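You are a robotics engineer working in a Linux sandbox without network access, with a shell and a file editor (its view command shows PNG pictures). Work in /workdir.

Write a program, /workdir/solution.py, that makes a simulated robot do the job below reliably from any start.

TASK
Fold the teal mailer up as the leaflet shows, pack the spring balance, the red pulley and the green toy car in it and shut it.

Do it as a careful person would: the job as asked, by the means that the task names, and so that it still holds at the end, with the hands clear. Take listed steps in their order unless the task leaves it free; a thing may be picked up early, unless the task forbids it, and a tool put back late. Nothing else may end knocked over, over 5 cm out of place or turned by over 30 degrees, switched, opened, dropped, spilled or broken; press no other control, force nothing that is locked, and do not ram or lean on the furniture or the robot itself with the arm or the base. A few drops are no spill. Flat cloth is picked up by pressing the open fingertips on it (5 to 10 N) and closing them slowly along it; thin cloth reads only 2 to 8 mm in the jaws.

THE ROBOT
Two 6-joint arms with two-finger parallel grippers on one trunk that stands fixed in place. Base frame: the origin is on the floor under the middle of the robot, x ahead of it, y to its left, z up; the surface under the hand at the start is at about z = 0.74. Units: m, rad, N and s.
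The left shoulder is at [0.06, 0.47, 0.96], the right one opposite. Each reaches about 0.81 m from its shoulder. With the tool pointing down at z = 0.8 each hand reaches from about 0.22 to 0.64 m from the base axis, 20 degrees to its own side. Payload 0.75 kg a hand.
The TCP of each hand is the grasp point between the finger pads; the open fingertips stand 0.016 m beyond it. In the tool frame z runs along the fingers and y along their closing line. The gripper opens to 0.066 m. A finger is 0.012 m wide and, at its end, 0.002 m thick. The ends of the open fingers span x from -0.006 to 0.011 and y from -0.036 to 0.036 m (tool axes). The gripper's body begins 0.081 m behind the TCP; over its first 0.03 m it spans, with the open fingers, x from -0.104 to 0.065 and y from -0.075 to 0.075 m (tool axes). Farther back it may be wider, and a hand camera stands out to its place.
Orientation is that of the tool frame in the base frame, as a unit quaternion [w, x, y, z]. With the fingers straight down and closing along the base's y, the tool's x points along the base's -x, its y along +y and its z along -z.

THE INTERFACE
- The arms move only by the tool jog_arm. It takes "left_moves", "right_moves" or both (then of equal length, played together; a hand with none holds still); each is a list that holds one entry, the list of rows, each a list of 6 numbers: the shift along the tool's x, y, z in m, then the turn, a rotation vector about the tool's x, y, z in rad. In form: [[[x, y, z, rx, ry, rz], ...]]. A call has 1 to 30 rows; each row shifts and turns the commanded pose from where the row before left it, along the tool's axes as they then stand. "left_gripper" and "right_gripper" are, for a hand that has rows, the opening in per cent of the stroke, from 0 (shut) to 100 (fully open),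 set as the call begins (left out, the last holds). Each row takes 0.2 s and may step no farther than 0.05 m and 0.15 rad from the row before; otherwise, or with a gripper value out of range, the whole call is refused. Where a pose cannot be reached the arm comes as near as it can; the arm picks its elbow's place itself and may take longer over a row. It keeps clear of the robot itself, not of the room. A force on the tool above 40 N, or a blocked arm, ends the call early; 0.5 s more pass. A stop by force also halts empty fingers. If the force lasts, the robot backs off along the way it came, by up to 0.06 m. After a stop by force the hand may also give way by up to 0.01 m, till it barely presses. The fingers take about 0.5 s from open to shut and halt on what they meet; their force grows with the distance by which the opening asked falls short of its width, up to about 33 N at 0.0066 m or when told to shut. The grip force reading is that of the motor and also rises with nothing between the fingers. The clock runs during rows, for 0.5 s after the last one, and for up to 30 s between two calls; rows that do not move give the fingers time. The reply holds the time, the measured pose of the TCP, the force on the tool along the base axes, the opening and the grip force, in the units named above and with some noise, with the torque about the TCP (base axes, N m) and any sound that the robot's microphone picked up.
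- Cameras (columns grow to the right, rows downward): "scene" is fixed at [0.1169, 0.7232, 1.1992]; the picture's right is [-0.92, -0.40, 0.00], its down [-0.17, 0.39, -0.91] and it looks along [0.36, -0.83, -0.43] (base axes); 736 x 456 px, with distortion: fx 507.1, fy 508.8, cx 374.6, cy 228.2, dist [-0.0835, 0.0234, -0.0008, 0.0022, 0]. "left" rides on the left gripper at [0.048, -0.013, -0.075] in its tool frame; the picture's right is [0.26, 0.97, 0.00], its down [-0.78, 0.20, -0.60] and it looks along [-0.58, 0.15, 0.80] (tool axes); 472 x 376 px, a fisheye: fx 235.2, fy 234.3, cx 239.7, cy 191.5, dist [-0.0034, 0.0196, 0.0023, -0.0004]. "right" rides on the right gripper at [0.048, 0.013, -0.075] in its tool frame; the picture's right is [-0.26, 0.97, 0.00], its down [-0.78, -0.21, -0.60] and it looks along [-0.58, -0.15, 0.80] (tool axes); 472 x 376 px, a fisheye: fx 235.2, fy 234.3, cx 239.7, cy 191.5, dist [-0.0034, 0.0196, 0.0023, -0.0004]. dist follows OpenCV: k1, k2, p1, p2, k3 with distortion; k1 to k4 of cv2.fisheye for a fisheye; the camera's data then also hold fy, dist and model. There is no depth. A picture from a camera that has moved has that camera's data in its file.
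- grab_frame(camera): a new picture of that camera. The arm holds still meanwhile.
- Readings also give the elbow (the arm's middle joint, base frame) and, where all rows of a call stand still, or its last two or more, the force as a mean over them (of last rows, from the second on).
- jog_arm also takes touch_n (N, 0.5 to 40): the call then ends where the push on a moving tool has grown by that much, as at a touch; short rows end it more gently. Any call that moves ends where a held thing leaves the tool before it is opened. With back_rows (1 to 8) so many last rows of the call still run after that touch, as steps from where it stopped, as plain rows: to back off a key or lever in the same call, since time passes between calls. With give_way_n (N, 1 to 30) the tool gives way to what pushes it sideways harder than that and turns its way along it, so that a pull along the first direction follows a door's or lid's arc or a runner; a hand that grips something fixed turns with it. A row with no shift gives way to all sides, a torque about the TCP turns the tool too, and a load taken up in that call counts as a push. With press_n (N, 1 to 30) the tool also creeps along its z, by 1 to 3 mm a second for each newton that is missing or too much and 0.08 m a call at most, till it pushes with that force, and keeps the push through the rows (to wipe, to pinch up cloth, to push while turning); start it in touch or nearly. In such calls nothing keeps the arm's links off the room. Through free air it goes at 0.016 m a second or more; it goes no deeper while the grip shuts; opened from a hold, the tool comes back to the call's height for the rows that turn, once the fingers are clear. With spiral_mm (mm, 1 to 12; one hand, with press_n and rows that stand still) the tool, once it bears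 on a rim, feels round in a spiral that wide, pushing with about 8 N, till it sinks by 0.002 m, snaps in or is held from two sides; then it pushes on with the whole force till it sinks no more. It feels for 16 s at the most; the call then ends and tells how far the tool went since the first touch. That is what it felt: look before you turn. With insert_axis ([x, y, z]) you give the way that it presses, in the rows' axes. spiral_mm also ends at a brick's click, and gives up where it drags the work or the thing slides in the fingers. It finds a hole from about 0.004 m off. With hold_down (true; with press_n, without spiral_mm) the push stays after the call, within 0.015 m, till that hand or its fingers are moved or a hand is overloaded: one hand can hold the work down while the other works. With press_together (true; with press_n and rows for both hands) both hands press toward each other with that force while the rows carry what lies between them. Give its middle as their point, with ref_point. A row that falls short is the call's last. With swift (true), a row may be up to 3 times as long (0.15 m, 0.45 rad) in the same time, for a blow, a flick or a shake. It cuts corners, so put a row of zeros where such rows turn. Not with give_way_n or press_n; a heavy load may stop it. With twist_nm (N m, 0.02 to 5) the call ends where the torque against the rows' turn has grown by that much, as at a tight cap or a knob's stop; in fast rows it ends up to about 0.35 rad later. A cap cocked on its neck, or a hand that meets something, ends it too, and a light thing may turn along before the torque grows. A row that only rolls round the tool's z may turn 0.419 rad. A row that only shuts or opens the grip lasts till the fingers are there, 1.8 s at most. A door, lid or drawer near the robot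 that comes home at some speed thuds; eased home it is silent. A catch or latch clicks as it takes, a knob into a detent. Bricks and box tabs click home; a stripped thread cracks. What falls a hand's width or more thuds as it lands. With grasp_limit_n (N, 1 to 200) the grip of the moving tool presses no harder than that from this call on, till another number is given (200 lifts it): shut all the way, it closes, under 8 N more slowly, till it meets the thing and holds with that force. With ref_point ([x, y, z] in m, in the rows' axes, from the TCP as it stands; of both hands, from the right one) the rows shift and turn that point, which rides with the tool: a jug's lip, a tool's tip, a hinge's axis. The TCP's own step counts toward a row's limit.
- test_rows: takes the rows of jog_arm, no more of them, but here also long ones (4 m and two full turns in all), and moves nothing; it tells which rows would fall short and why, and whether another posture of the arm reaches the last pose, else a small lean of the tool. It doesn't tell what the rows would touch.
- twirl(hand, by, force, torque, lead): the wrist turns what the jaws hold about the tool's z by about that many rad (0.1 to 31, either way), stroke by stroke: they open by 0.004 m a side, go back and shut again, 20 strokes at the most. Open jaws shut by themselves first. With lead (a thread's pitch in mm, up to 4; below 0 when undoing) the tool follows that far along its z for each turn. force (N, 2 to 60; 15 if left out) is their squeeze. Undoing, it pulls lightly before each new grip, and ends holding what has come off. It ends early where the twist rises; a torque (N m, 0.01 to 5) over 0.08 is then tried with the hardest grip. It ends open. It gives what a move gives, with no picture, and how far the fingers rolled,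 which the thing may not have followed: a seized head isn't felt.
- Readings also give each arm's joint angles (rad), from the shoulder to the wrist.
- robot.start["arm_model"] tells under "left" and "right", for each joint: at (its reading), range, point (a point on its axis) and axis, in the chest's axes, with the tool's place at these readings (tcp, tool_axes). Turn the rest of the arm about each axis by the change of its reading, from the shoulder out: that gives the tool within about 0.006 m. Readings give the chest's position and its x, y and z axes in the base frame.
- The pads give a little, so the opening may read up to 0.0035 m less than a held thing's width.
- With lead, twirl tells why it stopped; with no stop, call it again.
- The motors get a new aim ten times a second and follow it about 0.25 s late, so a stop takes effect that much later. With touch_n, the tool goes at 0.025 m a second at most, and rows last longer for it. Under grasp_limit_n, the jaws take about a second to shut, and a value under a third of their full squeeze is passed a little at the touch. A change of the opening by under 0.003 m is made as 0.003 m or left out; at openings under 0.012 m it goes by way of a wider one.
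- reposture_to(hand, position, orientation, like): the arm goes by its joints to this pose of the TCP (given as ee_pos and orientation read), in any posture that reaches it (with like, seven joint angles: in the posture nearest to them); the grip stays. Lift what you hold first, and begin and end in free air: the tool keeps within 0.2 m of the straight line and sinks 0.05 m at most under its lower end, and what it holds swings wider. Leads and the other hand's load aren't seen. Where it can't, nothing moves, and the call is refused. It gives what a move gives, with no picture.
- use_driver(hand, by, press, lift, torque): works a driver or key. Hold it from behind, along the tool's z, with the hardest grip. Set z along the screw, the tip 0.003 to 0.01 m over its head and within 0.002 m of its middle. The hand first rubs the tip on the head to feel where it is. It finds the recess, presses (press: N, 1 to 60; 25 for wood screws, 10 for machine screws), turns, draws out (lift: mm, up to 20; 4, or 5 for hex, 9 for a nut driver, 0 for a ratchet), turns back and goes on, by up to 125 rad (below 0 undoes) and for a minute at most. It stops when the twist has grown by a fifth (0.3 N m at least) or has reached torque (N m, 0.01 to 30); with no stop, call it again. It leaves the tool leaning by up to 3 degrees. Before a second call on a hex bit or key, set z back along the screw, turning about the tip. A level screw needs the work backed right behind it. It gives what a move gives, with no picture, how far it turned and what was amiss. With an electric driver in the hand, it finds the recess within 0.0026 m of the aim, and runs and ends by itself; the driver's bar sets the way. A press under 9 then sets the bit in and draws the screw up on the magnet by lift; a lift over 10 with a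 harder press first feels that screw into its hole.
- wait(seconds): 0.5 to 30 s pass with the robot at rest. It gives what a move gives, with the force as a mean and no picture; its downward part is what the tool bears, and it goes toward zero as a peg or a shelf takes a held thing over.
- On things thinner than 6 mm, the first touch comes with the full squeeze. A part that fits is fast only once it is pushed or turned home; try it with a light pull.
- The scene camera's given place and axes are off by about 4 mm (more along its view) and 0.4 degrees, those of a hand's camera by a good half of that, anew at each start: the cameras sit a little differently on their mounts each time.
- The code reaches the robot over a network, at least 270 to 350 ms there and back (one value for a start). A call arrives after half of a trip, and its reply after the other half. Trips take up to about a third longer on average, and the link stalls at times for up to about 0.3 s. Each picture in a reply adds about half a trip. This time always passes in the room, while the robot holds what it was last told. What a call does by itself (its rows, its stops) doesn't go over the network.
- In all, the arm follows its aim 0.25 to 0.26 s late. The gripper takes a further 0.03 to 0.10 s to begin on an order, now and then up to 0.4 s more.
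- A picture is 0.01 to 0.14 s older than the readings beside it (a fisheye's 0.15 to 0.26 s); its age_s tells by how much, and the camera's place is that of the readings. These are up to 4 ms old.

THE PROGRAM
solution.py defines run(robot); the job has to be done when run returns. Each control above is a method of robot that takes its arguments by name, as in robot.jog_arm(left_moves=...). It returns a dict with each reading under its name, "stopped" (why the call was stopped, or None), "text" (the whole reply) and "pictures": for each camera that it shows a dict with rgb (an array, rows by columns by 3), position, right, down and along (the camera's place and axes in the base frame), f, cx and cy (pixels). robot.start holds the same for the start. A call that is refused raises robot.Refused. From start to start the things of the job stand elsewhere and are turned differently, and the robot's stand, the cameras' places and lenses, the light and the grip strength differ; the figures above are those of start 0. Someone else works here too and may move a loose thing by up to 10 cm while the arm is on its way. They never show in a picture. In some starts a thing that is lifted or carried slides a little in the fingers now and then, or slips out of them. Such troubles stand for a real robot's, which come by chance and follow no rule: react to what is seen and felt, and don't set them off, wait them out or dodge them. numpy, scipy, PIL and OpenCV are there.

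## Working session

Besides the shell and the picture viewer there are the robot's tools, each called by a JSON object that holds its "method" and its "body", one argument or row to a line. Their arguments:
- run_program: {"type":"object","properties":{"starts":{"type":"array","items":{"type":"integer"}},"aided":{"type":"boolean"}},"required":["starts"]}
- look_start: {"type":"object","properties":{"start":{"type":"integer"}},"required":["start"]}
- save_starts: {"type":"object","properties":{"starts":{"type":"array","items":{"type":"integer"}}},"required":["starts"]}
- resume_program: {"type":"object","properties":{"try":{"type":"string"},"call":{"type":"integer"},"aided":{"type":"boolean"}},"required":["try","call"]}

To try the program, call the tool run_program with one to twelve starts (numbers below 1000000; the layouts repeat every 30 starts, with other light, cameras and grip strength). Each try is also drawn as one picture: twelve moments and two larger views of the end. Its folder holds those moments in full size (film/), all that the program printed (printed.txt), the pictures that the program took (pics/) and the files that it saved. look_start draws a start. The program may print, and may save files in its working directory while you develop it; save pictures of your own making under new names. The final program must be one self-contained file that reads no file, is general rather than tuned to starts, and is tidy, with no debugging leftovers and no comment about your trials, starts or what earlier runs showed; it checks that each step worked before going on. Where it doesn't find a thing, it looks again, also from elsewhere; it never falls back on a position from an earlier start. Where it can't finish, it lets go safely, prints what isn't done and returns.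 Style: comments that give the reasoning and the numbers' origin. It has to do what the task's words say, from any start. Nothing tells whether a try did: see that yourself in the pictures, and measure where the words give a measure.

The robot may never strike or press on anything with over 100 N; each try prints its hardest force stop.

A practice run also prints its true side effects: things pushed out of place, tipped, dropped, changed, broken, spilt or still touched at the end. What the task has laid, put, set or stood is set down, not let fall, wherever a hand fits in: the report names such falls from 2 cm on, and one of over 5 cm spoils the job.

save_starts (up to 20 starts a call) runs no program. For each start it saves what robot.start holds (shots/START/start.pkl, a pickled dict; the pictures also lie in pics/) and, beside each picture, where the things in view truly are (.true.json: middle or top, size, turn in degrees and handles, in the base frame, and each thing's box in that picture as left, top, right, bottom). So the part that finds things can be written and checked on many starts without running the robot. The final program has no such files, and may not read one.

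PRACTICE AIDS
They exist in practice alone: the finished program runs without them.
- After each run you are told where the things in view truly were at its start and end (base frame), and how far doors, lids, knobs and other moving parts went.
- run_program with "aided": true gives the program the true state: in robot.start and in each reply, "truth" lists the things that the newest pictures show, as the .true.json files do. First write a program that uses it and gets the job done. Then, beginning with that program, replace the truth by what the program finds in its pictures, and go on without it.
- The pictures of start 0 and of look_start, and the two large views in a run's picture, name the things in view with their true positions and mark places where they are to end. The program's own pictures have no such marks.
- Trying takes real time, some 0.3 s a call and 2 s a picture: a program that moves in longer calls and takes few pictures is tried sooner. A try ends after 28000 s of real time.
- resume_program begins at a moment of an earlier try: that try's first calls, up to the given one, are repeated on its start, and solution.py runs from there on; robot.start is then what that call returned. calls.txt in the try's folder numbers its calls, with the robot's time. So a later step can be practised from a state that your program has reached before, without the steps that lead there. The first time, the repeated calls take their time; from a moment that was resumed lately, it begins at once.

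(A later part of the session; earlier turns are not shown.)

```bash
cd /workdir && cat dev/ex.py
```

```text
MIR=np.diag([1.,-1,1,1])
MID=A(.0025,0,TIP)
OTHER={'left':'right','right':'left'}
def cs(a): return np.cos(np.radians(a)),np.sin(np.radians(a))
def aim(az,el,x=(0,0,-1)): return toolR(-(Rz(az)@Ry(-el)@A(1,0,0)),x)
def Q(R,p,at=MID): return T_(R,A(*p)/1e3-R@A(*at))
def off(T,u=0,v=0,z=0): return T_(p=A(u,v,z)/1e3)@T
def own(h,T): return T if h=='left' else MIR@T@MIR
def steps(a,b,d): return np.linspace(a,b,int(abs(a-b)/d)+2)[1:]
class Hand:
    """one hand, addressed in the mailer's frame and mirrored for the right one"""
    def __init__(s,g,h): s.g=g; s.h=h; s.a=g.arm[h]; s.s=-SIGN[h]; s.n='L' if h=='left' else 'R'
    def world(s,T): return s.g.M@own(s.h,T)
    def local(s,T): return own(s.h,inv(s.g.M)@T)
    def goal(s): return s.local(s.a.goal)
    def point(s,at): s.a.at=A(*at)*[1,s.s,1]
    def pos(s): return app(inv(s.g.M)@s.a.true(),s.a.at)*[1e3,1e3*s.s,1e3]
    def force(s): return s.g.M[:3,:3].T@s.a.force*[1,s.s,1]
    def go(s,T=None,push=None,gap=None,tag='_',**kw):
        Ts=[s.a.goal] if T is None else [s.world(t) for t in(T if isinstance(T,list) else [T])]
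        if gap is not None: kw[s.h+'_gripper']=float(np.clip(gap/.66,0,100))
        if push is not None: kw['push']={s.h:s.g.M[:3,:3]@(A(*push)*[1,s.s,1])}
        ok=s.g.move(**{s.h:Ts},tag=tag,**kw)
        if not ok and getattr(s.g,'held',None) and s.g.held[0]!=s.h:
            Hand(s.g,s.g.held[0]).bear(s.g.held[1])
        if not ok and s.g.carrying: raise Setback('dropped')
        if not ok: ok=s.g.move(**{s.h:Ts[int(np.argmin([dist(T,s.a.goal)[0] for T in Ts])):]},tag=tag+' again',**kw)
        return ok
    def travel(s,T,gap=None,loaded=False,**kw):
        s.a.push=np.zeros(3); way=route(s.g,s.h,s.world(T),s.a.gap if gap is None else gap/1e3,loaded)
        s.go([s.local(W) for W in way],gap=gap,step=.045,turn=.14,free=True,**kw)
        if not s.a.exact: s.g.anchor(s.h,s.a.cmd)
    def settle(s): s.g.settle(s.h)
    def error(s): return s.pos()-app(inv(s.g.M)@s.a.goal,s.a.at)*[1e3,1e3*s.s,1e3]
    def load(s): return s.g.M[:3,:3].T@s.a.push*[1,s.s,1]
    def touch(s,T,above=3.5):
        """lowers the hand in steps of about 4 N onto a surface expected at pose T; returns how far above T it was met"""
        J=jacobian(s.h,s.a.q,s.a.at)[:,2]; d=np.clip(4e3*(J*J/STIFF).sum(),1,3)
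        s.go(off(T,z=above+d),step=.004); limit=max(s.force()[2]+4,6.5)
        for dz in np.arange(above,-4-3*d,-d):
            s.go(off(T,z=dz))
            if s.force()[2]>limit: break
        else: raise Setback('nothing under the fingertips')
        dz+=s.error()[2]; s.g.say('touch',s.h,round(d,1),round(dz,1),round(s.force()[2])); s.a.goal=s.a.true(); return dz
    def bear(s,F):
        s.a.push=np.zeros(3); s.go(push=(0,0,-F),rows=3,still=1); missing=F+2-s.force()[2]
        if missing>4: s.go(push=(0,0,-F-min(missing,F/2)),rows=2,still=1)
        s.g.note('bear',[s.h])
    def by(s,u=0,v=0,z=0,**kw): return s.go(off(s.goal(),u,v,z),**kw)
    def hold(s,T,F,high):
        s.travel(off(T,0,high*.3,high),0); s.go(off(T,z=10),free=True); s.settle(); s.touch(T,2.5); s.bear(F); s.g.held=(s.h,F)
    def unhold(s,up=80):
        s.g.held=None; s.go(push=(0,0,0),rows=2); s.by(z=7,rows=2)
        if s.g.hold=='hold_ridge': s.go(gap=12,still=2)
        T=s.goal(); s.go(off(T,*(T[:3,2]*up/T[2,2])))
HOLD_R=aim(100,58,(0,0,1))
def hold_base(H,F=15):
    v=np.interp(H.g.M[1,3],(.09,.2),(15,58)) if H.h=='right' and H.g.ang['bearR']<20 else 15
    at=A(-.004,0,TIP); H.point(at); H.hold(Q(HOLD_R,(-16,v,3),at),F,90)
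def hold_flap(H): at=A(.009,0,TIP); H.point(at); H.hold(Q(aim(90,60,(0,0,-1)),(0,160,3),at),15,70)
def pad(v,z,u=0,tilt=15,x=-1,finger=1,gap=66,lean=0):
    """the tip of the outer (1) or inner (-1) finger at (u,v,z), the jaws closing along v"""
    return Q(aim(90,90-tilt,(x,0,0))@Ry(lean*x),A(u,v,z)-finger*gap/2*A(0,cs(tilt)[0],-cs(tilt)[1]))
def lift_edge(H,u,v0,r,top=36,tilt=15,F=8,anchor=(0,-150),x=-1,dwell=0):
    H.point(A(.0025,-.033*x,TIP)); d=unit(A(anchor[0]-u,anchor[1]-v0-r,0))*F
    z0=0; pt=lambda rr,th=0,dz=0:pad(v0+rr*cs(th)[0],z0+dz+rr*cs(th)[1],u,tilt,x)
    H.travel(pt(r+5,0,60),66)
    for out in(5,10):
        H.go(pt(r+out,0,10),free=True); H.settle(); dz=H.touch(pt(r+out),4)
        if dz<3.4: break
    H.a.floor=dz-.5; z0=dz+.3
    for _ in range(3):
        H.go(pt(r-1),rows=3,still=1,push=d+(0,0,-1),tag='side')
        if H.pos()[1]<v0+r+2.5 or H.force()[2]<10: break
        z0+=.7
    v0+=np.clip(H.pos()[1]-v0-r,-6,3)
    H.go(pt(r,0,6),rows=4,push=d,tag='up')
    H.go([pt(r,t) for t in steps(np.degrees(6/r),top,np.degrees(3/r))],push=d*.7+(0,0,-1.5),tag='arc')
    if dwell: H.g.call('wait',seconds=dwell); H.go(tag='dwelt')
    H.go(pt(r+2,top),rows=2,push=(0,0,0)); H.go(pt(r+20,top*.6),tag='off')
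    return pt
def ear_pose(w,th,el,r=36,d=10):
    """pinch on the left ear of wall w (+1 back) at wall angle th; the ear bends into the tool's plane"""
    z=aim(90,el)[:,2]; wall='back' if w>0 else 'front'; n='bearL' if w>0 else 'fearL'
    zw=frames({wall:th})[wall][:3,:3].T@z; a=np.degrees(np.arctan2(-zw[2],-zw[1]))
    F=frames({wall:th,n:a})[n]; y=F[:3,2]; R=np.array([np.cross(y,z),y,z]).T
    if (R[:,0]@F[:3,0]>0)!=(w>0): R=R*[-1,-1,1]
    return Q(R,app(F,A(w*(54+r),85+d,1.5)/1e3)*1e3)
def wall_path(w,a,b): return [ear_pose(w,t,np.interp(t,(0,50,130),(42,35,35))) for t in steps(a,b,4)]
def lift_ear(H,w,F=8): lift_edge(H,78*w,85,49,F=F)
def raise_wall(H,w):
    H.point(MID); th=H.g.ang['back' if w>0 else 'front']
    if th<12:
        th=0; T=off(ear_pose(w,0,42,33,28),z=1+H.a.floor); H.travel(off(T,0,30,35),45); H.go(off(T,0,30,0),free=True); H.settle()
        H.go(T,step=.006,tag='scoop'); H.go(gap=10,still=2); H.go(off(ear_pose(w,0,42),z=H.a.floor),step=.006,tag='deep')
    else: T=wall_path(w,th,th)[-1]; H.travel(back_off(T,70),45); H.go(T,step=.012,free=True); H.settle()
    H.go(gap=0,still=2,tag='pinch')
    if H.a.gap<.001: raise Setback('no ear')
    for a,b,F in((0,40,2.5),(40,90,2.5),(90,143,2)):
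        if b>th: H.go(wall_path(w,max(a,th),b),push=(-F*w,0,0),tag='raise%d'%b)
    H.g.call('wait',seconds=30); H.go(tag='dwelt')
    H.go(wall_path(w,143,90),push=(0,0,0)); H.go(gap=53,still=2); H.by(v=60,tag='out')
def ear_push(w,a,th=80,d=36,r=24,gap=7):
    wall='back' if w>0 else 'front'; n='bearL' if w>0 else 'fearL'
    p=app(frames({wall:th,n:a})[n],A(w*(54+r),85+d,1.5-gap)/1e3)*1e3
    az=np.interp(a,(0,90,170),(75,90,105) if w>0 else (80,80,70))
    up=np.interp(a,(-20,45),(6,0))
    return Q(aim(az,37+up)@Rz(-90) if w>0 else aim(az,40+up)@Rz(-135),p)
def fold_ear(H,w,top=175,th=82,dwell=3):
    H.point(MID); E=lambda a:ear_push(w,a,th,r=np.interp(a,(20,70,130),(33,25,13)))
    T=off(ear_push(w,-20,H.g.ang['back' if w>0 else 'front'],r=33),11 if w>0 else -17); H.travel(off(T,0,40,30),0); H.go(T,free=True); H.settle()
    for a,b in((-10,90),(90,140),(140,top)): H.go([E(t) for t in steps(a,b,9)],tag='ear%d'%b)
    if dwell: H.g.call('wait',seconds=dwell); H.go(tag='dwelt')
    H.go([E(t) for t in steps(top,75,10)]); H.by(0,60,50,tag='earback')
def right_walls(H):
    H.point(MID); F=lambda u,z=48:jaw(62,z,72,0,0,u,14); B=lambda u,v=104,z=128:jaw(v,z,38,0,0,u,0)
    H.travel(F(-98,85),0); H.go(F(-98),free=True); H.settle(); H.go(F(-59),step=.008,still=2,tag='front up'); H.go(F(-90),step=.008,tag='let'); H.go(F(-90,90))
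    u=84+128*np.tan(np.radians(90-H.g.ang['back'])); H.travel(B(u,155,150)); H.go(B(u),free=True); H.settle(); H.go(B(51),step=.008,still=2,tag='back up'); H.go(B(98),step=.008,tag='let'); H.go(B(98,160,150))
def jaw(v,z,ang,gap,finger,u=-9,lean=None):
    """tip of the outer (1) or inner (-1) finger at (v,z); the tool rises at ang from the outward horizontal"""
    return pad(v,z,u,90-ang,-1,finger,gap,np.interp(ang,(45,80),(0,21)) if lean is None else lean)
def on_outer(t,r,out=0): return A(88.2,1.5)+r*A(*cs(t))+out*A(*cs(t-90))
def on_inner(t,total,s=41):
    """point on the inner wall's outside, s from its crease; the top crease takes the first 92 degrees"""
    top=min(total-10,92); return on_outer(t,59.1)+6.8*A(*cs(t+top))+s*A(*cs(t+total))+1.5*A(*cs(t+total-90))
HUB=jaw(200,150,60,0,0,-10,0)
def ridge(z,u=-8,v=82.5): return Q(aim(180,76,(0,1,0)),(u,v,z))
def press_ridge(H,Fs=(8,12,16,20,25,30)):
    H.point(MID); H.travel(ridge(100),0); H.go(ridge(72),free=True); H.settle(); H.go(ridge(63),step=.004,tag='near')
    for F in Fs: H.go(push=(0,0,-F),rows=2,still=1,tag='press%d'%F)
    H.go(push=(0,0,0),rows=2); H.by(z=50,tag='up')
def on_flap(t,top,inner,s,out=1.5): return on_outer(t,59.1)+6.8*A(*cs(t+top))+s*A(*cs(t+top+inner))+out*A(*cs(t+top+inner-90))
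def lift_flap(H,F=8): lift_edge(H,-20,151,61,top=38,tilt=15,F=F,anchor=(0,0),dwell=3)
def raise_side2(H):
    H.point(MID); J=lambda p,el:jaw(*p,el,56,1)
    H.travel(J((222,40),58),56); z=4.5+H.a.floor; H.go(J((217,z),58),free=True); H.settle(); H.go(tag='down')
    H.go([J((202,z),54),J((172,z+4),50)],step=.008,tag='under')
    for t,el in((25,48),(50,48),(70,50),(90,52)): H.go(J(on_flap(t,3,15,15),el),step=.008,tag='raise')
    for top,el in((20,52),(40,54),(60,56),(80,58),(95,60)): H.go(J(on_flap(91,top,15,15),el),step=.005,tag='top')
    H.g.call('wait',seconds=5); H.go(tag='dwelt')
    H.go([J(on_flap(t,top,15,15),56) for t,top in((88,60),(65,45),(40,40))],step=.008,tag='back'); H.by(v=25,tag='off')
def roll_side2(H):
    H.point(MID); P=lambda t,total,ang,gap,dv=0,dz=0:jaw(*on_inner(t,total)+(dv,dz),ang,gap,-1); ang=H.g.ang
    if ang['top'+H.n]+ang['inner'+H.n]<85:
        H.travel(P(45,57,62,56,55,0),56); H.go(P(45,57,62,56,12),free=True)
        for a in((50,60,65),(70,72,70),(83,85,72),(85,105,74)): H.go(P(*a,56),step=.006,tag='ell')
        for a in((87,120,77,52),(89,135,82,42),(90,150,87,33)): H.go(P(*a),gap=a[3],rows=3,push=(0,0,-3),tag='roll')
        H.go(jaw(79,H.pos()[2],90,0,0),push=(0,0,0),gap=22,rows=3,tag='level')
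    else:
        J=lambda t,out=2:jaw(*on_outer(t,42,out),min(t-4,50),66,1); t0=min(ang['outer'+H.n],70)
        H.travel(off(J(t0-4,8),v=40),66); H.go(J(t0-4,8),free=True)
        for t in steps(t0,90,18): H.go(J(t),step=.006,push=(0,-2.5,0),tag='again')
        for top,inner,el in((47,64,50),(58,70,58),(70,76,68),(82,82,80)):
            p=on_flap(90,top,inner,17); gap=(90-p[0])/cs(el)[1]; H.go(jaw(*p,el,gap,-1),gap=gap,push=(0,-2.5,-2),rows=3,still=1,tag='curl')
        H.go(jaw(81,45,90,0,0),push=(0,0,0),gap=20,rows=2,tag='level')
    clicks=H.g.clicks
    for grip in(13,17,10,20):
        H.go(jaw(83.5,29,90,0,0),tag='ready'); H.go(jaw(84.5,31,90,0,0),push=(0,0,2),gap=0,rows=3,still=2,tag='home')
        if H.a.gap>.011: H.go(push=(0,0,7),rows=2,still=2,tag='lift')
        if H.a.gap>.011: raise Setback('stall')
        H.go(push=(0,0,0),still=3,grasp_limit_n=grip,tag='light'); H.a.goal=H.a.true()
        for F in range(12,37,4):
            H.go(push=(0,0,-F),rows=2,still=1,tag='drag')
            if H.g.clicks>clicks or H.error()[2]<-7 or H.force()[2]>30: break
        H.a.goal=H.a.true(); H.go(push=(0,0,0),rows=2,tag='unload'); H.go(gap=20,still=2,grasp_limit_n=200)
        if H.g.clicks>clicks: break
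    H.go(jaw(84.5,30,90,0,0),gap=36,still=1); H.by(z=80,tag='away')
BOX=dict(front=88,back=88,**{n+s:90 for n in('fear','bear','outer','top','inner') for s in 'LR'})
def hold_pose(z=46,u=-20): return jaw(84.8,z,90,0,0,u,34)
def hold_wall(H,F=5):
    H.point(MID); H.travel(off(hold_pose(),-20,0,55),36); H.go(hold_pose(),free=True,tag='at'); H.settle(); H.go(gap=0,still=3,tag='pinch'); H.go(push=(0,0,-F),rows=2,still=1,tag='hold'); H.g.held=(H.h,F)
def let_wall(H): H.g.held=None; H.go(push=(0,0,0),rows=2); H.go(gap=36,still=2); H.by(-20,0,60)
def tuck_pose(t,lid=0,s=24,dep=12,skew=25):
    F=frames(dict(BOX,lid=lid,tuck=t))['tuck']; z=-F[:3,:3]@A(cs(skew)[1],cs(skew)[0],0)
    return Q(toolR(z,F[:3,0]),app(F,A(217.7+s,72-dep,1.5)/1e3)*1e3)
def back_off(T,d): return T@T_(p=(0,0,-d/1e3))
def fold_tuck(H,top=125,dwell=10):
    t0=H.g.ang['tuck']; H.point(MID); H.travel(back_off(tuck_pose(t0),60),50); H.go(tuck_pose(t0),free=True); H.settle(); H.go(gap=0,still=3,tag='pinch')
    if H.a.gap<.001: raise Setback('no tuck')
    H.go([tuck_pose(t) for t in steps(t0,top,6)],tag='tuck')
    H.go([tuck_pose(t) for t in steps(top,top*.55-3,7)],tag='back'); H.go(gap=30,still=2); H.go(back_off(H.goal(),60),tag='out')
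def wing_pose(w,el=58,a=65,d=39):
    F=frames(dict(BOX,wingL=w))['wingL']; z=-F[:3,:3]@A(cs(el)[1],cs(el)[0],0)
    return Q(toolR(z,-F[:3,0]),app(F,A(113+a,76.7+d,1.5)/1e3)*1e3)
def beside(u,v,z=118): return Q(aim(90,20,(0,0,-1)),(u,v,z))
def fold_wing(H,top=80):
    w0=H.g.ang['wing'+H.n]; H.point(MID); H.travel(back_off(wing_pose(w0),50),50); H.go(wing_pose(w0),free=True); H.settle(); H.go(gap=0,still=3,tag='pinch')
    if H.a.gap<.001: raise Setback('no wing')
    H.go([wing_pose(t) for t in steps(w0,top,6)],tag='wing')
    H.g.call('wait',seconds=10); H.go([wing_pose(t) for t in steps(top,45,7)],tag='back'); H.go(gap=30,still=2); H.go(back_off(H.goal(),45),tag='out')
def crease_wing(H,dwell=30,r=35,gap=50):
    def pose(w): c,s=cs(w); return beside(52.5-r*s+2*c+gap/2,76.7+r*c+2*s)
    w0=H.g.ang['wing'+H.n]-12; H.point(MID); H.travel(off(pose(w0),v=50),gap); H.go(off(pose(w0),v=8),free=True); H.settle()
    for w in steps(w0+5,140,19): H.go([pose(w-9),pose(w)],push=-1.5*A(*cs(w),0),step=.006,tag='in')
    H.go(beside(52,48),gap=30,push=(0,0,0),rows=3,tag='shut'); H.go(beside(52,48),gap=18,rows=3,still=2,tag='flat')
    if abs(H.error()[:2]).max()<10: H.g.call('wait',seconds=dwell); H.go(tag='dwelt')
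    H.go(beside(45,55),gap=46,rows=3,still=1,tag='open'); H.go(beside(45,135),tag='off')
def ridge_hold(z): return jaw(84,z,54,0,0,-5,0)
def hold_ridge(H,F=10): H.point(MID); H.hold(ridge_hold(64),F,40)
def lid_points(L,t,a=72,s=28):
    F=frames(dict(back=90,lid=L,tuck=t)); return app(F['lid'],A(113+a,0,0)/1e3)*1e3,app(F['tuck'],A(217.7+s,0,0)/1e3)*1e3
def lid_jaw(p,beta,gap,v=12,lean=5):
    """the rear fingertip at p; the tool's top leans to the front by beta"""
    R=Ry(-beta)@aim(90,90-lean,(0,1,0)); return Q(R,p+A(0,v,0)-gap/2*(Ry(-beta)@A(1,0,0)))
def on_lid(L,a,out): return app(frames(dict(back=90,lid=L))['lid'],A(113+a,0,-out)/1e3)*1e3
def back_pose(L,gap=0,v=-5): return Q(aim(163,np.interp(L,(-60,0),(55,40)),(0,0,-1)),on_lid(L,82,-5-gap)+(0,v,0))
def lean_lid(H,top=-68):
    H.point(MID); H.travel(back_off(back_pose(0,25),50),0); H.go(back_pose(0,25),free=True)
    for a,b in((10,-25),(-25,-50),(-50,top)): H.go([back_pose(L) for L in steps(a,b,5)],push=(1,0,-.5),tag='lean%d'%b)
    H.go([back_pose(L) for L in steps(top,-25,8)],push=(0,0,0),tag='back'); H.go(back_off(H.goal(),70),tag='off')
def swing_pose(L,gap=0,v=-20): return Q(aim(90,65,(0,1,0)),(on_lid(L,88,4) if L>0 else on_lid(L,106,0)+(9,0,-17))+(gap,v,0))
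def swing_lid(H,top=50):
    L0=H.g.ang['lid']-7; H.point(MID); H.travel(off(swing_pose(L0,20),0,30,65),0); H.go(swing_pose(L0,20),free=True)
    for a,b in((L0,0),(0,30),(30,top)): H.go([swing_pose(L) for L in steps(a,b,5)],push=(-1,0,-1),tag='lid%d'%b)
    H.go([swing_pose(L) for L in steps(top,0,8)],push=(0,0,0),tag='back'); H.by(15,20,60,tag='off')
def fork(L,t,beta,extra=0,s=30,v=-5):
    """front fingertip on the tuck, rear one on the lid's back (extra behind it)"""
    q=lid_points(L,t,s=s)[1]; e=A(cs(beta)[0],0,cs(beta)[1]); p=on_lid(L,0,0); n=on_lid(L,0,1)-p
    gap=(p-q)@n/(e@n)+extra; return lid_jaw(q+e*gap,beta,gap,v=v,lean=12),gap
def tuck_in(H,t=117):
    L0,t0=H.g.ang['lid'],H.g.ang['tuck']; H.point(MID); B=lambda L:np.interp(L,(-20,10,70),(-10,5,28))
    T,gap=fork(L0,t0,B(L0),12); H.travel(back_off(T,50),gap); H.go(back_off(T,6),free=True); H.settle()
    for k,ex in((75,9),(95,7),(107,4),(t,0)): T,gap=fork(L0,k,B(L0),ex); H.go(T,gap=gap,push=(0,0,-2),rows=3,tag='fork%d'%k)
    for L in(*steps(L0,52,12),58,64,70): T,gap=fork(L,t,B(L)); H.go(T,gap=gap,push=(-.5,0,-2),rows=3,tag='in%d'%L)
    H.go(lid_jaw(lid_points(72,0)[0],10,56,v=0),gap=56,push=(0,0,-1),rows=3,tag='open'); release(H.g); to_look(Hand(H.g,OTHER[H.h]))
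    for L,b in((78,0),(84,-8),(90,-12)): H.go(lid_jaw(lid_points(L,0)[0],b,56,v=0),rows=2,tag='lid%d'%L)
    for F in(3,6,10): H.go(push=(0,0,-F),rows=2,still=1)
    H.g.call('wait',seconds=30); H.go(push=(0,0,0),rows=2,tag='pressed'); H.by(z=12,step=.003); H.by(z=60,step=.01)
```

```bash
cd /workdir && cat dev/core.py dev/geo.py dev/dbg.py dev/e2.py dev/e3.py dev/mk.py
```

```text
HANDS=('left','right')
TABLE=.74
TIP=.016
class Setback(Exception): pass
class Stuck(Exception): pass
def pitch_loads(h,q):
    T,e,w=fk(h,q,True); s=shoulder(h); d=A(np.cos(SIGN[h]*q[0]),np.sin(SIGN[h]*q[0]),0); c=w+T[:3,2]*.1
    return (.6*(e-s)+(w-s)+1.5*(c-s))@d,((w-e)+1.5*(c-e))@d
def dead_band(h,q):
    a,b=pitch_loads(h,q)
    return A(0,BAND[0]*a,BAND[1]*b,0,0,0),A(.0017,BAND[2]*a,BAND[3]*b,.003,.004,.003)
STIFF=A(60,290,250,30,90,20)
def jacobian(h,q,at=(0,0,TIP)):
    p=app(fk(h,q),at); return np.array([(app(fk(h,q+d),at)-p)/1e-5 for d in np.eye(6)*1e-5])
BAND=[.0154,.013,.0117,.014]
class Arm:
    def __init__(s,h,start):
        s.h=h; s.dq=np.zeros(6); s.mount=np.eye(4); s.cmd=T_(DOWN,A(*start[h+'_ee_pos'])+A(0,0,.006)); s.update(start)
        s.edge=np.zeros((3,6)); s.exact=False; s.push=np.zeros(3); s.at=A(0,0,TIP); s.side=np.zeros(6); s.goal=s.true(); s.grip=100; s.floor=1.
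    def update(s,r):
        h=s.h; s.read=T_(q2R(r[h+'_orientation']),r[h+'_ee_pos']); s.q=ik(h,s.read,r[h+'_joint angles'][5]<0)
        if s.q is None: s.q=np.delete(r[h+'_joint angles'],2)
        s.gap=r[h+'_finger_gap']; s.joints=list(r[h+'_joint angles']); s.force=A(*r[h+'_force'])
    def halted(s): s.cmd=fk(s.h,s.q-dead_band(s.h,s.q)[0]); s.goal=s.true(); s.side[:]=0; s.exact=False
    def true(s): return fk(s.h,s.q+s.dq)
    def plan(s,Ts,comp=True,push=None):
        """commanded poses for the true poses Ts"""
        out=[]; q0=s.q.copy(); side=s.side.copy()
        f0=s.push; s.push=f0 if push is None else A(*push)
        for i,T in enumerate(Ts):
            q=ik(s.h,T)
            if q is None: raise Setback('unreachable %s %s'%(s.h,T[:3,3]))
            q=q-s.dq; d=q-q0
            if comp:
                mv=abs(d)>.001; side=np.where(mv,np.sign(d),side); q0=np.where(mv,q,q0)
            J=jacobian(s.h,q,s.at); give=J@(f0+(s.push-f0)*(i+1)/len(Ts))/STIFF; more=J@(s.push-f0)/STIFF
            if push is not None: side=np.where(~mv&(abs(more)>.002),np.sign(more),side)
            c,w=dead_band(s.h,q); out.append(fk(s.h,q+give-c+side*w-s.edge[side.astype(int),range(6)]))
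        s.side=side
        return out
    def learn(s,q0,gain=.5):
        if not s.exact: return
        c,w=dead_band(s.h,s.q); e=s.q-ik(s.h,s.cmd)-c+s.side*w
        if abs(e[0])>.012 or np.linalg.norm(s.force)>11: return
        for j in range(6):
            k=int(s.side[j])
            if k and (s.q[j]-q0[j])*k>.001: s.edge[k,j]+=gain*np.clip(e[j]-s.edge[k,j],-.006,.006)
            elif k and (e[j]-s.edge[k,j])*k<0: s.edge[k,j]+=gain*np.clip(e[j]-s.edge[k,j],-.006,.006)
        s.edge[0]=(s.edge[1]+s.edge[-1])/2
def between(a,b,t): return T_(a[:3,:3]@rotv(logr(a[:3,:3].T@b[:3,:3])*t),a[:3,3]*(1-t)+b[:3,3]*t)
def dist(a,b): return np.linalg.norm(a[:3,3]-b[:3,3]),np.linalg.norm(logr(a[:3,:3].T@b[:3,:3]))
class Rig:
    def __init__(s,robot):
        s.r=robot; s.arm={h:Arm(h,robot.start) for h in HANDS}; s.last=robot.start; s.n=0; s.log=[]; s.M=None; s.ang={}; s.views=[]; s.epochs=[]; s.scene=np.eye(4); s.held=None; s.board=None; s.clicks=0; s.carrying=None; s.fixed={}; s.locked=set(); s.ang={n:0. for n in PANELS}
    def call(s,name,**kw):
        try: r=getattr(s.r,name)(**kw)
        except s.r.Refused as e: raise Setback('refused: %s'%e)
        finally: s.n+=1
        s.clicks+=sum(ln.count('click') for ln in r['text'].split('\n') if ln.startswith('heard'))
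        if name!='grab_frame':
            s.last=r
            for a in s.arm.values(): a.update(r)
        return r
    def send(s,C,**kw):
        """C: hand -> commanded poses, equally many"""
        rows={h:[] for h in C}; poses={h:[] for h in C}; cur={h:s.arm[h].cmd for h in C}
        for i in range(len(next(iter(C.values())))):
            k=max(int(max(d/.045,a/.14))+1 for d,a in(dist(cur[h],C[h][i]) for h in C))
            for h in C:
                a=cur[h]
                for j in range(1,k+1):
                    b=between(a,C[h][i],j/k); d=inv(cur[h])@b; cur[h]=b; poses[h].append(b)
                    rows[h].append([float(v) for v in(*d[:3,3],*logr(d[:3,:3]))])
        n=len(rows[h])
        for a in range(0,n,30):
            r=s.call('jog_arm',**{h+'_moves':[rows[h][a:a+30]] for h in C},**kw)
            notes=[ln for ln in r['text'].split('\n') if not ln.startswith(('clock','left_','right_','chest','left joints','right joints','stops so far'))]
            if notes: s.say('   !',' | '.join(notes)[:260])
            cut=bool(r['stopped']) or 'approached as far' in r['text']
            for h in C: s.arm[h].cmd=poses[h][min(a+29,n-1)]
            for h in(HANDS if r['stopped'] else C if cut else()):
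                s.arm[h].halted()
            if cut and 'left the tool' not in(r['stopped'] or ''): raise Setback(r['stopped'] or 'out of reach')
            if cut: break
        return not cut
    def move(s,left=None,right=None,step=.03,turn=.12,still=0,comp=True,free=False,push={},rows=1,tag='',**kw):
        q0={h:a.q for h,a in s.arm.items()}
        G={h:(T if isinstance(T,list) else [T]) for h,T in(('left',left),('right',right)) if T is not None}
        P={h:[] for h in G}
        for i in range(len(next(iter(G.values())))):
            a={h:G[h][i-1] if i else s.arm[h].goal for h in G}
            k=max(max(rows,int(max(d/step,t/turn)-1e-6)+1) for d,t in(dist(a[h],G[h][i]) for h in G))
            for h in G: P[h]+=[between(a[h],G[h][i],j/k) for j in range(1,k+1)]
        C={}
        for h in G:
            C[h]=s.arm[h].plan(P[h],comp,push.get(h)); C[h]+=[C[h][-1]]*still; s.arm[h].goal=G[h][-1]
            if h+'_gripper' in kw: s.arm[h].grip=kw[h+'_gripper']
        ok=s.send(C,**kw); s.note(tag,G)
        if ok and free:
            for h in G: s.arm[h].learn(q0[h])
        return ok
    def settle(s,*hands,tol=.001,tries=2):
        for _ in range(tries):
            G={h:s.arm[h].goal for h in hands if dist(s.arm[h].true(),s.arm[h].goal)[0]>tol}
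            if G: s.move(**G,free=True,tag='_settle')
        if any(dist(s.arm[h].true(),s.arm[h].goal)[0]>.009 for h in hands): raise Setback('held off')
    def anchor(s,h,C):
        a=s.arm[h]; s.call('reposture_to',hand=h,position=C[:3,3].tolist(),orientation=[float(v) for v in R2q(C[:3,:3])],like=a.joints)
        a.cmd=C; a.exact=True; s.note('anchor',[h])
    def look(s,cam,tag=''):
        r=s.call('grab_frame',camera=cam); c=s.picture(r,cam); s.pic(c,r,tag)
        return c
    def picture(s,r,cam):
        c=dict(r['pictures'][cam]); c['name']=cam
        if cam in s.arm: c['q']=s.arm[cam].q.copy(); c['X']=inv(s.arm[cam].read)@camT(c); c['gap']=s.arm[cam].gap
        return c
    def cam_pose(s,c):
        if c['name'] not in s.arm: return camT(c)@s.scene
        a=s.arm[c['name']]; return fk(a.h,c['q']+a.dq)@c['X']@a.mount
def small(x): return T_(rotv(x[:3]),x[3:6])
def log6(T): return np.r_[logr(T[:3,:3]),T[:3,3]]
def flat_pose(x): return T_(rotv([0,0,x[2]]),[x[0],x[1],TABLE])
def yaw_of(M): return np.arctan2(M[1,0],M[0,0])
import json, pickle, time, itertools, math
import numpy as np, cv2
from scipy.spatial.transform import Rotation as Rot
from scipy.optimize import least_squares
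def A(*a): return np.array(a, float)
def unit(v): v=np.asarray(v,float); return v/np.linalg.norm(v)
def rotv(v):
    x,y,z=v; t=math.sqrt(x*x+y*y+z*z)
    if t<1e-12: return np.eye(3)
    x,y,z=x/t,y/t,z/t; s,c=math.sin(t),math.cos(t); k=1-c
    return np.array([[c+x*x*k,x*y*k-z*s,x*z*k+y*s],[x*y*k+z*s,c+y*y*k,y*z*k-x*s],[x*z*k-y*s,y*z*k+x*s,c+z*z*k]])
def logr(R): return Rot.from_matrix(R).as_rotvec()
def q2R(q): return Rot.from_quat([q[1],q[2],q[3],q[0]]).as_matrix()
def R2q(R): q=Rot.from_matrix(R).as_quat(); return [q[3],q[0],q[1],q[2]]
def Rx(a): return rotv([np.radians(a),0,0])
def Ry(a): return rotv([0,np.radians(a),0])
def Rz(a): return rotv([0,0,np.radians(a)])
def T_(R=np.eye(3),p=(0,0,0)):
    T=np.eye(4);T[:3,:3]=R;T[:3,3]=p;return T
def inv(T): return T_(T[:3,:3].T,-T[:3,:3].T@T[:3,3])
def app(T,p): return np.asarray(p)@T[:3,:3].T+T[:3,3]
def camT(c):
    R=np.array([c['right'],c['down'],c['along']],float).T
    u,_,v=np.linalg.svd(R); return T_(u@v,c['position'])
def proj_c(c,P):
    P=np.atleast_2d(P); d=np.asarray(c['dist'],float)
    if c['model']=='fisheye':
        r=np.hypot(P[:,0],P[:,1])+1e-12; t=np.arctan2(r,P[:,2]); t2=t*t
        s=t*(1+t2*(d[0]+t2*(d[1]+t2*(d[2]+t2*d[3]))))/r
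        x,y=P[:,0]*s,P[:,1]*s
    else:
        z=np.maximum(P[:,2],1e-3); a,b=P[:,0]/z,P[:,1]/z; r2=np.minimum(a*a+b*b,2.0)
        s=1+r2*(d[0]+r2*(d[1]+r2*d[4]))
        x=a*s+2*d[2]*a*b+d[3]*(r2+2*a*a); y=b*s+d[2]*(r2+2*b*b)+2*d[3]*a*b
    return np.stack([c['f']*x+c['cx'],c['fy']*y+c['cy']],1)
def proj(c,P,T=None): return proj_c(c,app(inv(camT(c) if T is None else T),P))
def rays_c(c,px):
    px=np.atleast_2d(np.asarray(px,float)); d=np.asarray(c['dist'],float)
    x=(px[:,0]-c['cx'])/c['f']; y=(px[:,1]-c['cy'])/c['fy']
    if c['model']=='fisheye':
        r=np.hypot(x,y)+1e-12; t=r.copy()
        for _ in range(8):
            t2=t*t; t=r/(1+t2*(d[0]+t2*(d[1]+t2*(d[2]+t2*d[3]))))
        return np.stack([np.sin(t)*x/r,np.sin(t)*y/r,np.cos(t)],1)
    a,b=x.copy(),y.copy()
    for _ in range(8):
        r2=a*a+b*b; s=1+r2*(d[0]+r2*(d[1]+r2*d[4]))
        a,b=(x-2*d[2]*a*b-d[3]*(r2+2*a*a))/s,(y-d[2]*(r2+2*b*b)-2*d[3]*a*b)/s
    v=np.stack([a,b,np.ones_like(a)],1); return v/np.linalg.norm(v,axis=1,keepdims=True)
def onplane(c,px,z,T=None):
    T=camT(c) if T is None else T
    v=rays_c(c,px)@T[:3,:3].T; return T[:3,3]+v*((z-T[2,3])/v[:,2])[:,None]
SIGN={'left':-1.,'right':1.}
def shoulder(h): return A(.06,-.47*SIGN[h],.96)
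L1,L1OFF,L2,L3=np.hypot(.3,.06),np.arctan2(.06,.3),.3,.1998
QLO=A(-3.054,-1.815,.035,-3.054,-1.833,-3.054);QHI=A(3.054,1.222,3.107,3.054,2.199,3.054)
TOOL0=np.array([[0,0,1],[0,1,0],[-1,0,0]],float)
def fk(h,q,allp=False):
    s=SIGN[h]; R=rotv([0,0,s*q[0]]); p=shoulder(h)
    e=p+R@rotv([0,q[1]+L1OFF,0])@A(0,0,L1)
    R=R@rotv([0,q[1]+q[2]-np.pi/2,0]); w=e+R[:,0]*L2
    R=R@rotv([s*q[3],0,0])@rotv([0,q[4],0])@rotv([s*q[5],0,0])@TOOL0
    T=T_(R,w+R[:,2]*L3)
    return (T,e,w) if allp else T
def ik(h,T,flip=False):
    s=SIGN[h]; w=T[:3,3]-T[:3,2]*L3-shoulder(h); d=np.linalg.norm(w)
    az=np.arctan2(w[1],w[0]); el=np.arctan2(w[2],np.hypot(w[0],w[1]))
    c=(L1*L1+d*d-L2*L2)/(2*L1*d)
    if abs(c)>1: return None
    up=el+np.arccos(c); q1=np.pi/2-up-L1OFF
    bend=np.pi-np.arccos((L1*L1+L2*L2-d*d)/(2*L1*L2)); q2=bend+L1OFF
    R=(rotv([0,0,az])@rotv([0,q1+q2-np.pi/2,0])).T@T[:3,:3]@TOOL0.T
    q4=np.arccos(np.clip(R[0,0],-1,1)); q3=np.arctan2(R[1,0],-R[2,0]); q5=np.arctan2(R[0,1],R[0,2])
    if flip: q4=-q4; q3=(q3+2*np.pi)%(2*np.pi)-np.pi; q5=(q5+2*np.pi)%(2*np.pi)-np.pi
    return A(s*az,q1,q2,s*q3,q4,s*q5)
def toolR(z,xhint):
    z=unit(z); x=unit(np.asarray(xhint,float)-z*np.dot(xhint,z)); return np.array([x,np.cross(z,x),z]).T
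DOWN=np.diag([-1.,1,-1])
import sys,base64,zlib,traceback
np.set_printoptions(suppress=True,linewidth=200,precision=1)
SHORT={'front wall':'front','back wall':'back','lid':'lid','tuck flap':'tuck','left front ear':'fearL','right front ear':'fearR','left back ear':'bearL','right back ear':'bearR','left outer wall':'outerL','right outer wall':'outerR','left wall top':'topL','right wall top':'topR','left inner wall':'innerL','right inner wall':'innerR','left lid wing':'wingL','right lid wing':'wingR'}
OUT=[]
def truth_ang(tr): return {SHORT.get(t['name'][12:],t['name'][12:]):t['now'] for t in tr or [] if t['name'].startswith('teal mailer ') and 'now' in t}
def truth_str(tr):
    if not tr: return ''
    m=[t for t in tr if t['name']=='teal mailer']
    return (('M%s y%s t%s '%(m[0]['centre'],m[0]['yaw']+90,m[0]['tilt'])).replace('0.','.') if m else '')+' '.join('%s:%.0f'%(k,v) for k,v in sorted(truth_ang(tr).items()) if abs(v)>=2)
def _say(s,*a): OUT.append('%d '%s.n+' '.join(str(x) for x in a))
def _note(s,tag,G):
    s.log.append(dict(n=s.n,tag=tag,hands=list(G),truth=s.last.get('truth'),clock=s.last['clock'],M=s.M,arms={h:dict(q=a.q,cmd=a.cmd,goal=a.goal,true=a.true(),gap=a.gap,force=a.force,side=a.side.copy(),edge=a.edge.copy()) for h,a in s.arm.items()}))
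    if tag[:1]!='_':
        Mi=inv(s.M) if s.M is not None else np.eye(4)
        s.say(tag,*['%s at%s e%s F%s g%.1f/%.0f'%(h[0],app(Mi@s.arm[h].true(),s.arm[h].at)*1e3,Mi[:3,:3]@(app(s.arm[h].true(),s.arm[h].at)-app(s.arm[h].goal,s.arm[h].at))*1e3,np.round(Mi[:3,:3]@s.arm[h].force).astype(int),s.arm[h].gap*1e3,s.last.get(h+'_grasp_force',0)) for h in G],truth_str(s.last.get('truth')) if VERB else '')
def _pic(s,c,r,tag):
    s.log.append(dict(n=s.n,tag=tag,pic=dict(c,rgb=cv2.imencode('.jpg',c['rgb'],[1,96,cv2.IMWRITE_JPEG_SAMPLING_FACTOR,cv2.IMWRITE_JPEG_SAMPLING_FACTOR_444])[1]),truth=r.get('truth'),T=s.cam_pose(c),M=s.M,ang=dict(s.ang)))
    pass
Rig.say=_say;Rig.note=_note;Rig.pic=_pic
VERB=False
FAKE={h+k:v for h in HANDS for k,v in(('_ee_pos',[.3,0,1]),('_orientation',[0,0,1,0]),('_joint angles',[1]*7),('_finger_gap',0),('_force',[0,0,0]))}
STATES={}
def snapshot(g,name):
    d={k:v for k,v in g.__dict__.items() if k not in('r','log','last','arm')}; d['arm']={h:dict(a.__dict__) for h,a in g.arm.items()}
    STATES[name]=pickle.dumps(d); g.say('== state',name)
def restore(robot):
    g=Rig.__new__(Rig); d=pickle.loads(zlib.decompress(base64.b64decode(STATE))); arms=d.pop('arm'); g.__dict__.update(d); g.r=robot; g.log=[]; g.last=dict(robot.start,clock=0); g.arm={}
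    for h in arms: a=Arm(h,robot.start if h+'_ee_pos' in robot.start else FAKE); a.__dict__.update(arms[h]); g.arm[h]=a
    for k,v in dict(carrying=None,locked={h for h in HANDS if 'outer'+h[0].upper() in g.fixed}).items(): g.__dict__.setdefault(k,v)
    return g
def true_M(truth):
    T={t['name']:t for t in truth}; m=T['teal mailer']; return T_(Rz(m['yaw']+90),(*m['centre'][:2],.74))
def run(robot):
    g=restore(robot) if STATE else Rig(robot)
    try: main(g)
    except Exception: OUT.append('Error '+' < '.join(f.name+':%d'%f.lineno for f in traceback.extract_tb(sys.exc_info()[2])[::-1][:5])+' '+traceback.format_exc().strip().split('\n')[-1]); print(OUT[-1][-200:])
    snapshot(g,'end'); pickle.dump(dict(log=g.log,states=STATES),open('log.pkl','wb')); open('out.txt','w').write('\n'.join(OUT)+'\n')
def truth_M(tr):
    T={t['name']:t for t in tr}; a=[(0,0)]; b=[T['teal mailer']['centre'][:2]]; y=[]
    for n,p,ax in(('front wall',(-54,0),90),('back wall',(54,0),-90),('left outer wall',(0,88.2),0),('right outer wall',(0,-88.2),180)):
        t=T.get('teal mailer '+n)
        if t: a.append(p); b.append(t['pivot'][:2]); y.append((np.degrees(np.arctan2(t['axis'][1],t['axis'][0]))-ax+180)%360-180)
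    R=Rz(np.mean(y+[T['teal mailer']['yaw']+90])); return T_(R,[*(np.mean(b,0)-R[:2,:2]@np.mean(a,0)/1e3),.74])
def merged(g,n):
    T={}
    for r in g.log[-n:]:
        for t in r.get('truth') or []: T[t['name']]=t
    return list(T.values())
def log_obs(g,views,tag,expect,M,ang,good,n):
    tr=merged(g,len(views)); d=log6(inv(g.M)@M); out='OBS %s %d/%d moved %.0f %.0f %.1f'%(tag,good,n,d[3]*1e3,d[4]*1e3,np.degrees(d[2])); Mt=None; A_=truth_ang(tr)
    if any(t['name']=='teal mailer' for t in tr):
        Mt=g.D@truth_M(tr); e=log6(inv(Mt)@M)
        if np.hypot(*e[3:5])>.002 or abs(e[2])>.015: out+=' ERR %.1f %.1f %.1f'%(e[3]*1e3,e[4]*1e3,np.degrees(e[2]))
    g.log.append(dict(n=g.n,tag=tag,obs=len(views),M0=g.M,Mt=Mt,ang0=dict(g.ang),expect=expect,angt=A_,truth=tr))
    g.say(out,*['%s:%.0f/%.0f'%(k,ang[k],A_.get(k,-99)) for k in ang if k in expect or(k in A_ and abs(dict(ang,**g.fixed)[k]-A_[k])>5)])
def log_good(g,name,P):
    t=[t for t in merged(g,1) if name in t['name']]; e=log6(inv(g.D@T_(Rz(t[0]['yaw']),t[0]['centre']))@P) if t else np.zeros(6)
    g.say('GOOD',name,np.round(app(inv(g.M),P[:3,3])*1e3),'err',np.round(e[3:5]*1e3),round((np.degrees(e[2])+90)%180-90),t and t[0].get('tilt'))
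def stages(g,first=0,last=99):
    L,R=Hand(g,'left'),Hand(g,'right')
    for f in STAGES[first:last]:
        for attempt in range(3):
            try: f(g,L,R); break
            except Setback as e:
                g.say('setback in stage',e); recover(g)
                if f is not prepare: observe(g,'stage')
        if f is prepare and merged(g,3): g.D=g.M@inv(true_M2(merged(g,3))); g.say('D',log6(inv(g.M)@g.D@g.M)*1e3)
        snapshot(g,f.__name__)
def true_M2(truth):
    T={t['name']:t for t in truth}; m=T['teal mailer']; a=[];b=[]
    flat={'front wall':(-83.5,0),'back wall':(83.5,0),'left outer wall':(0,117.8),'right outer wall':(0,-117.8),'lid':(165.4,0),'left inner wall':(0,183.1),'right inner wall':(0,-183.1),'left front ear':(-82.1,108.7),'right front ear':(-82.1,-108.7),'left back ear':(82.1,108.7),'right back ear':(82.1,-108.7),'left wall top':(0,150.7),'right wall top':(0,-150.7)}
    for n,p in flat.items():
        if 'teal mailer '+n in T: a.append(A(*p)/1e3); b.append(T['teal mailer '+n]['centre'][:2])
    a=np.array(a+[(0,0)]);b=np.array(b+[m['centre'][:2]]); ca,cb=a.mean(0),b.mean(0); u,v=a-ca,b-cb
    yaw=np.arctan2((u[:,0]*v[:,1]-u[:,1]*v[:,0]).sum(),(u*v).sum()); R=rotv([0,0,yaw])
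    return T_(R,[*(cb-R[:2,:2]@ca),.74])
VERB=True
def main(g): stages(g,0,99)
VERB=True
def main(g):
    g.ang.update(front=85,back=83,outerR=53,topR=58,innerR=52); observe(g,'resumed'); stages(g,3,99)
#!/usr/bin/env python3
# usage: mk.py exp.py [run_dir state_name]
import sys,pickle,zlib,base64,glob,os
os.chdir('/workdir/dev')
parts=open('parts.txt').read().split()
src=''.join(open(f).read() for f in parts+['dbg.py',sys.argv[1]])
st=None
if len(sys.argv)>2:
    d=glob.glob('/workdir/runs/%s*'%sys.argv[2])[0]
    LG=pickle.load(open(d+'/log.pkl','rb'))
    if sys.argv[3]=='end' and 'end' not in LG['states']:
        s=pickle.loads(list(LG['states'].values())[-1]); note=[r for r in LG['log'] if 'arms' in r][-1]; s['n']=LG['log'][-1]['n']; s['held']=None; s['M']=note['M']
        for h,a in note['arms'].items(): s['arm'][h].update({k:a[k] for k in('q','cmd','goal','gap','side','edge')},grip=100)
        LG['states']['end']=pickle.dumps(s)
    raw=LG['states'][sys.argv[3]]; st=base64.b64encode(zlib.compress(raw)).decode()
    print('resume',os.path.basename(d),'call',pickle.loads(raw)['n'])
open('/workdir/solution.py','w').write(src+'\nSTATE=%r\n'%st); compile(src,'s','exec')
```

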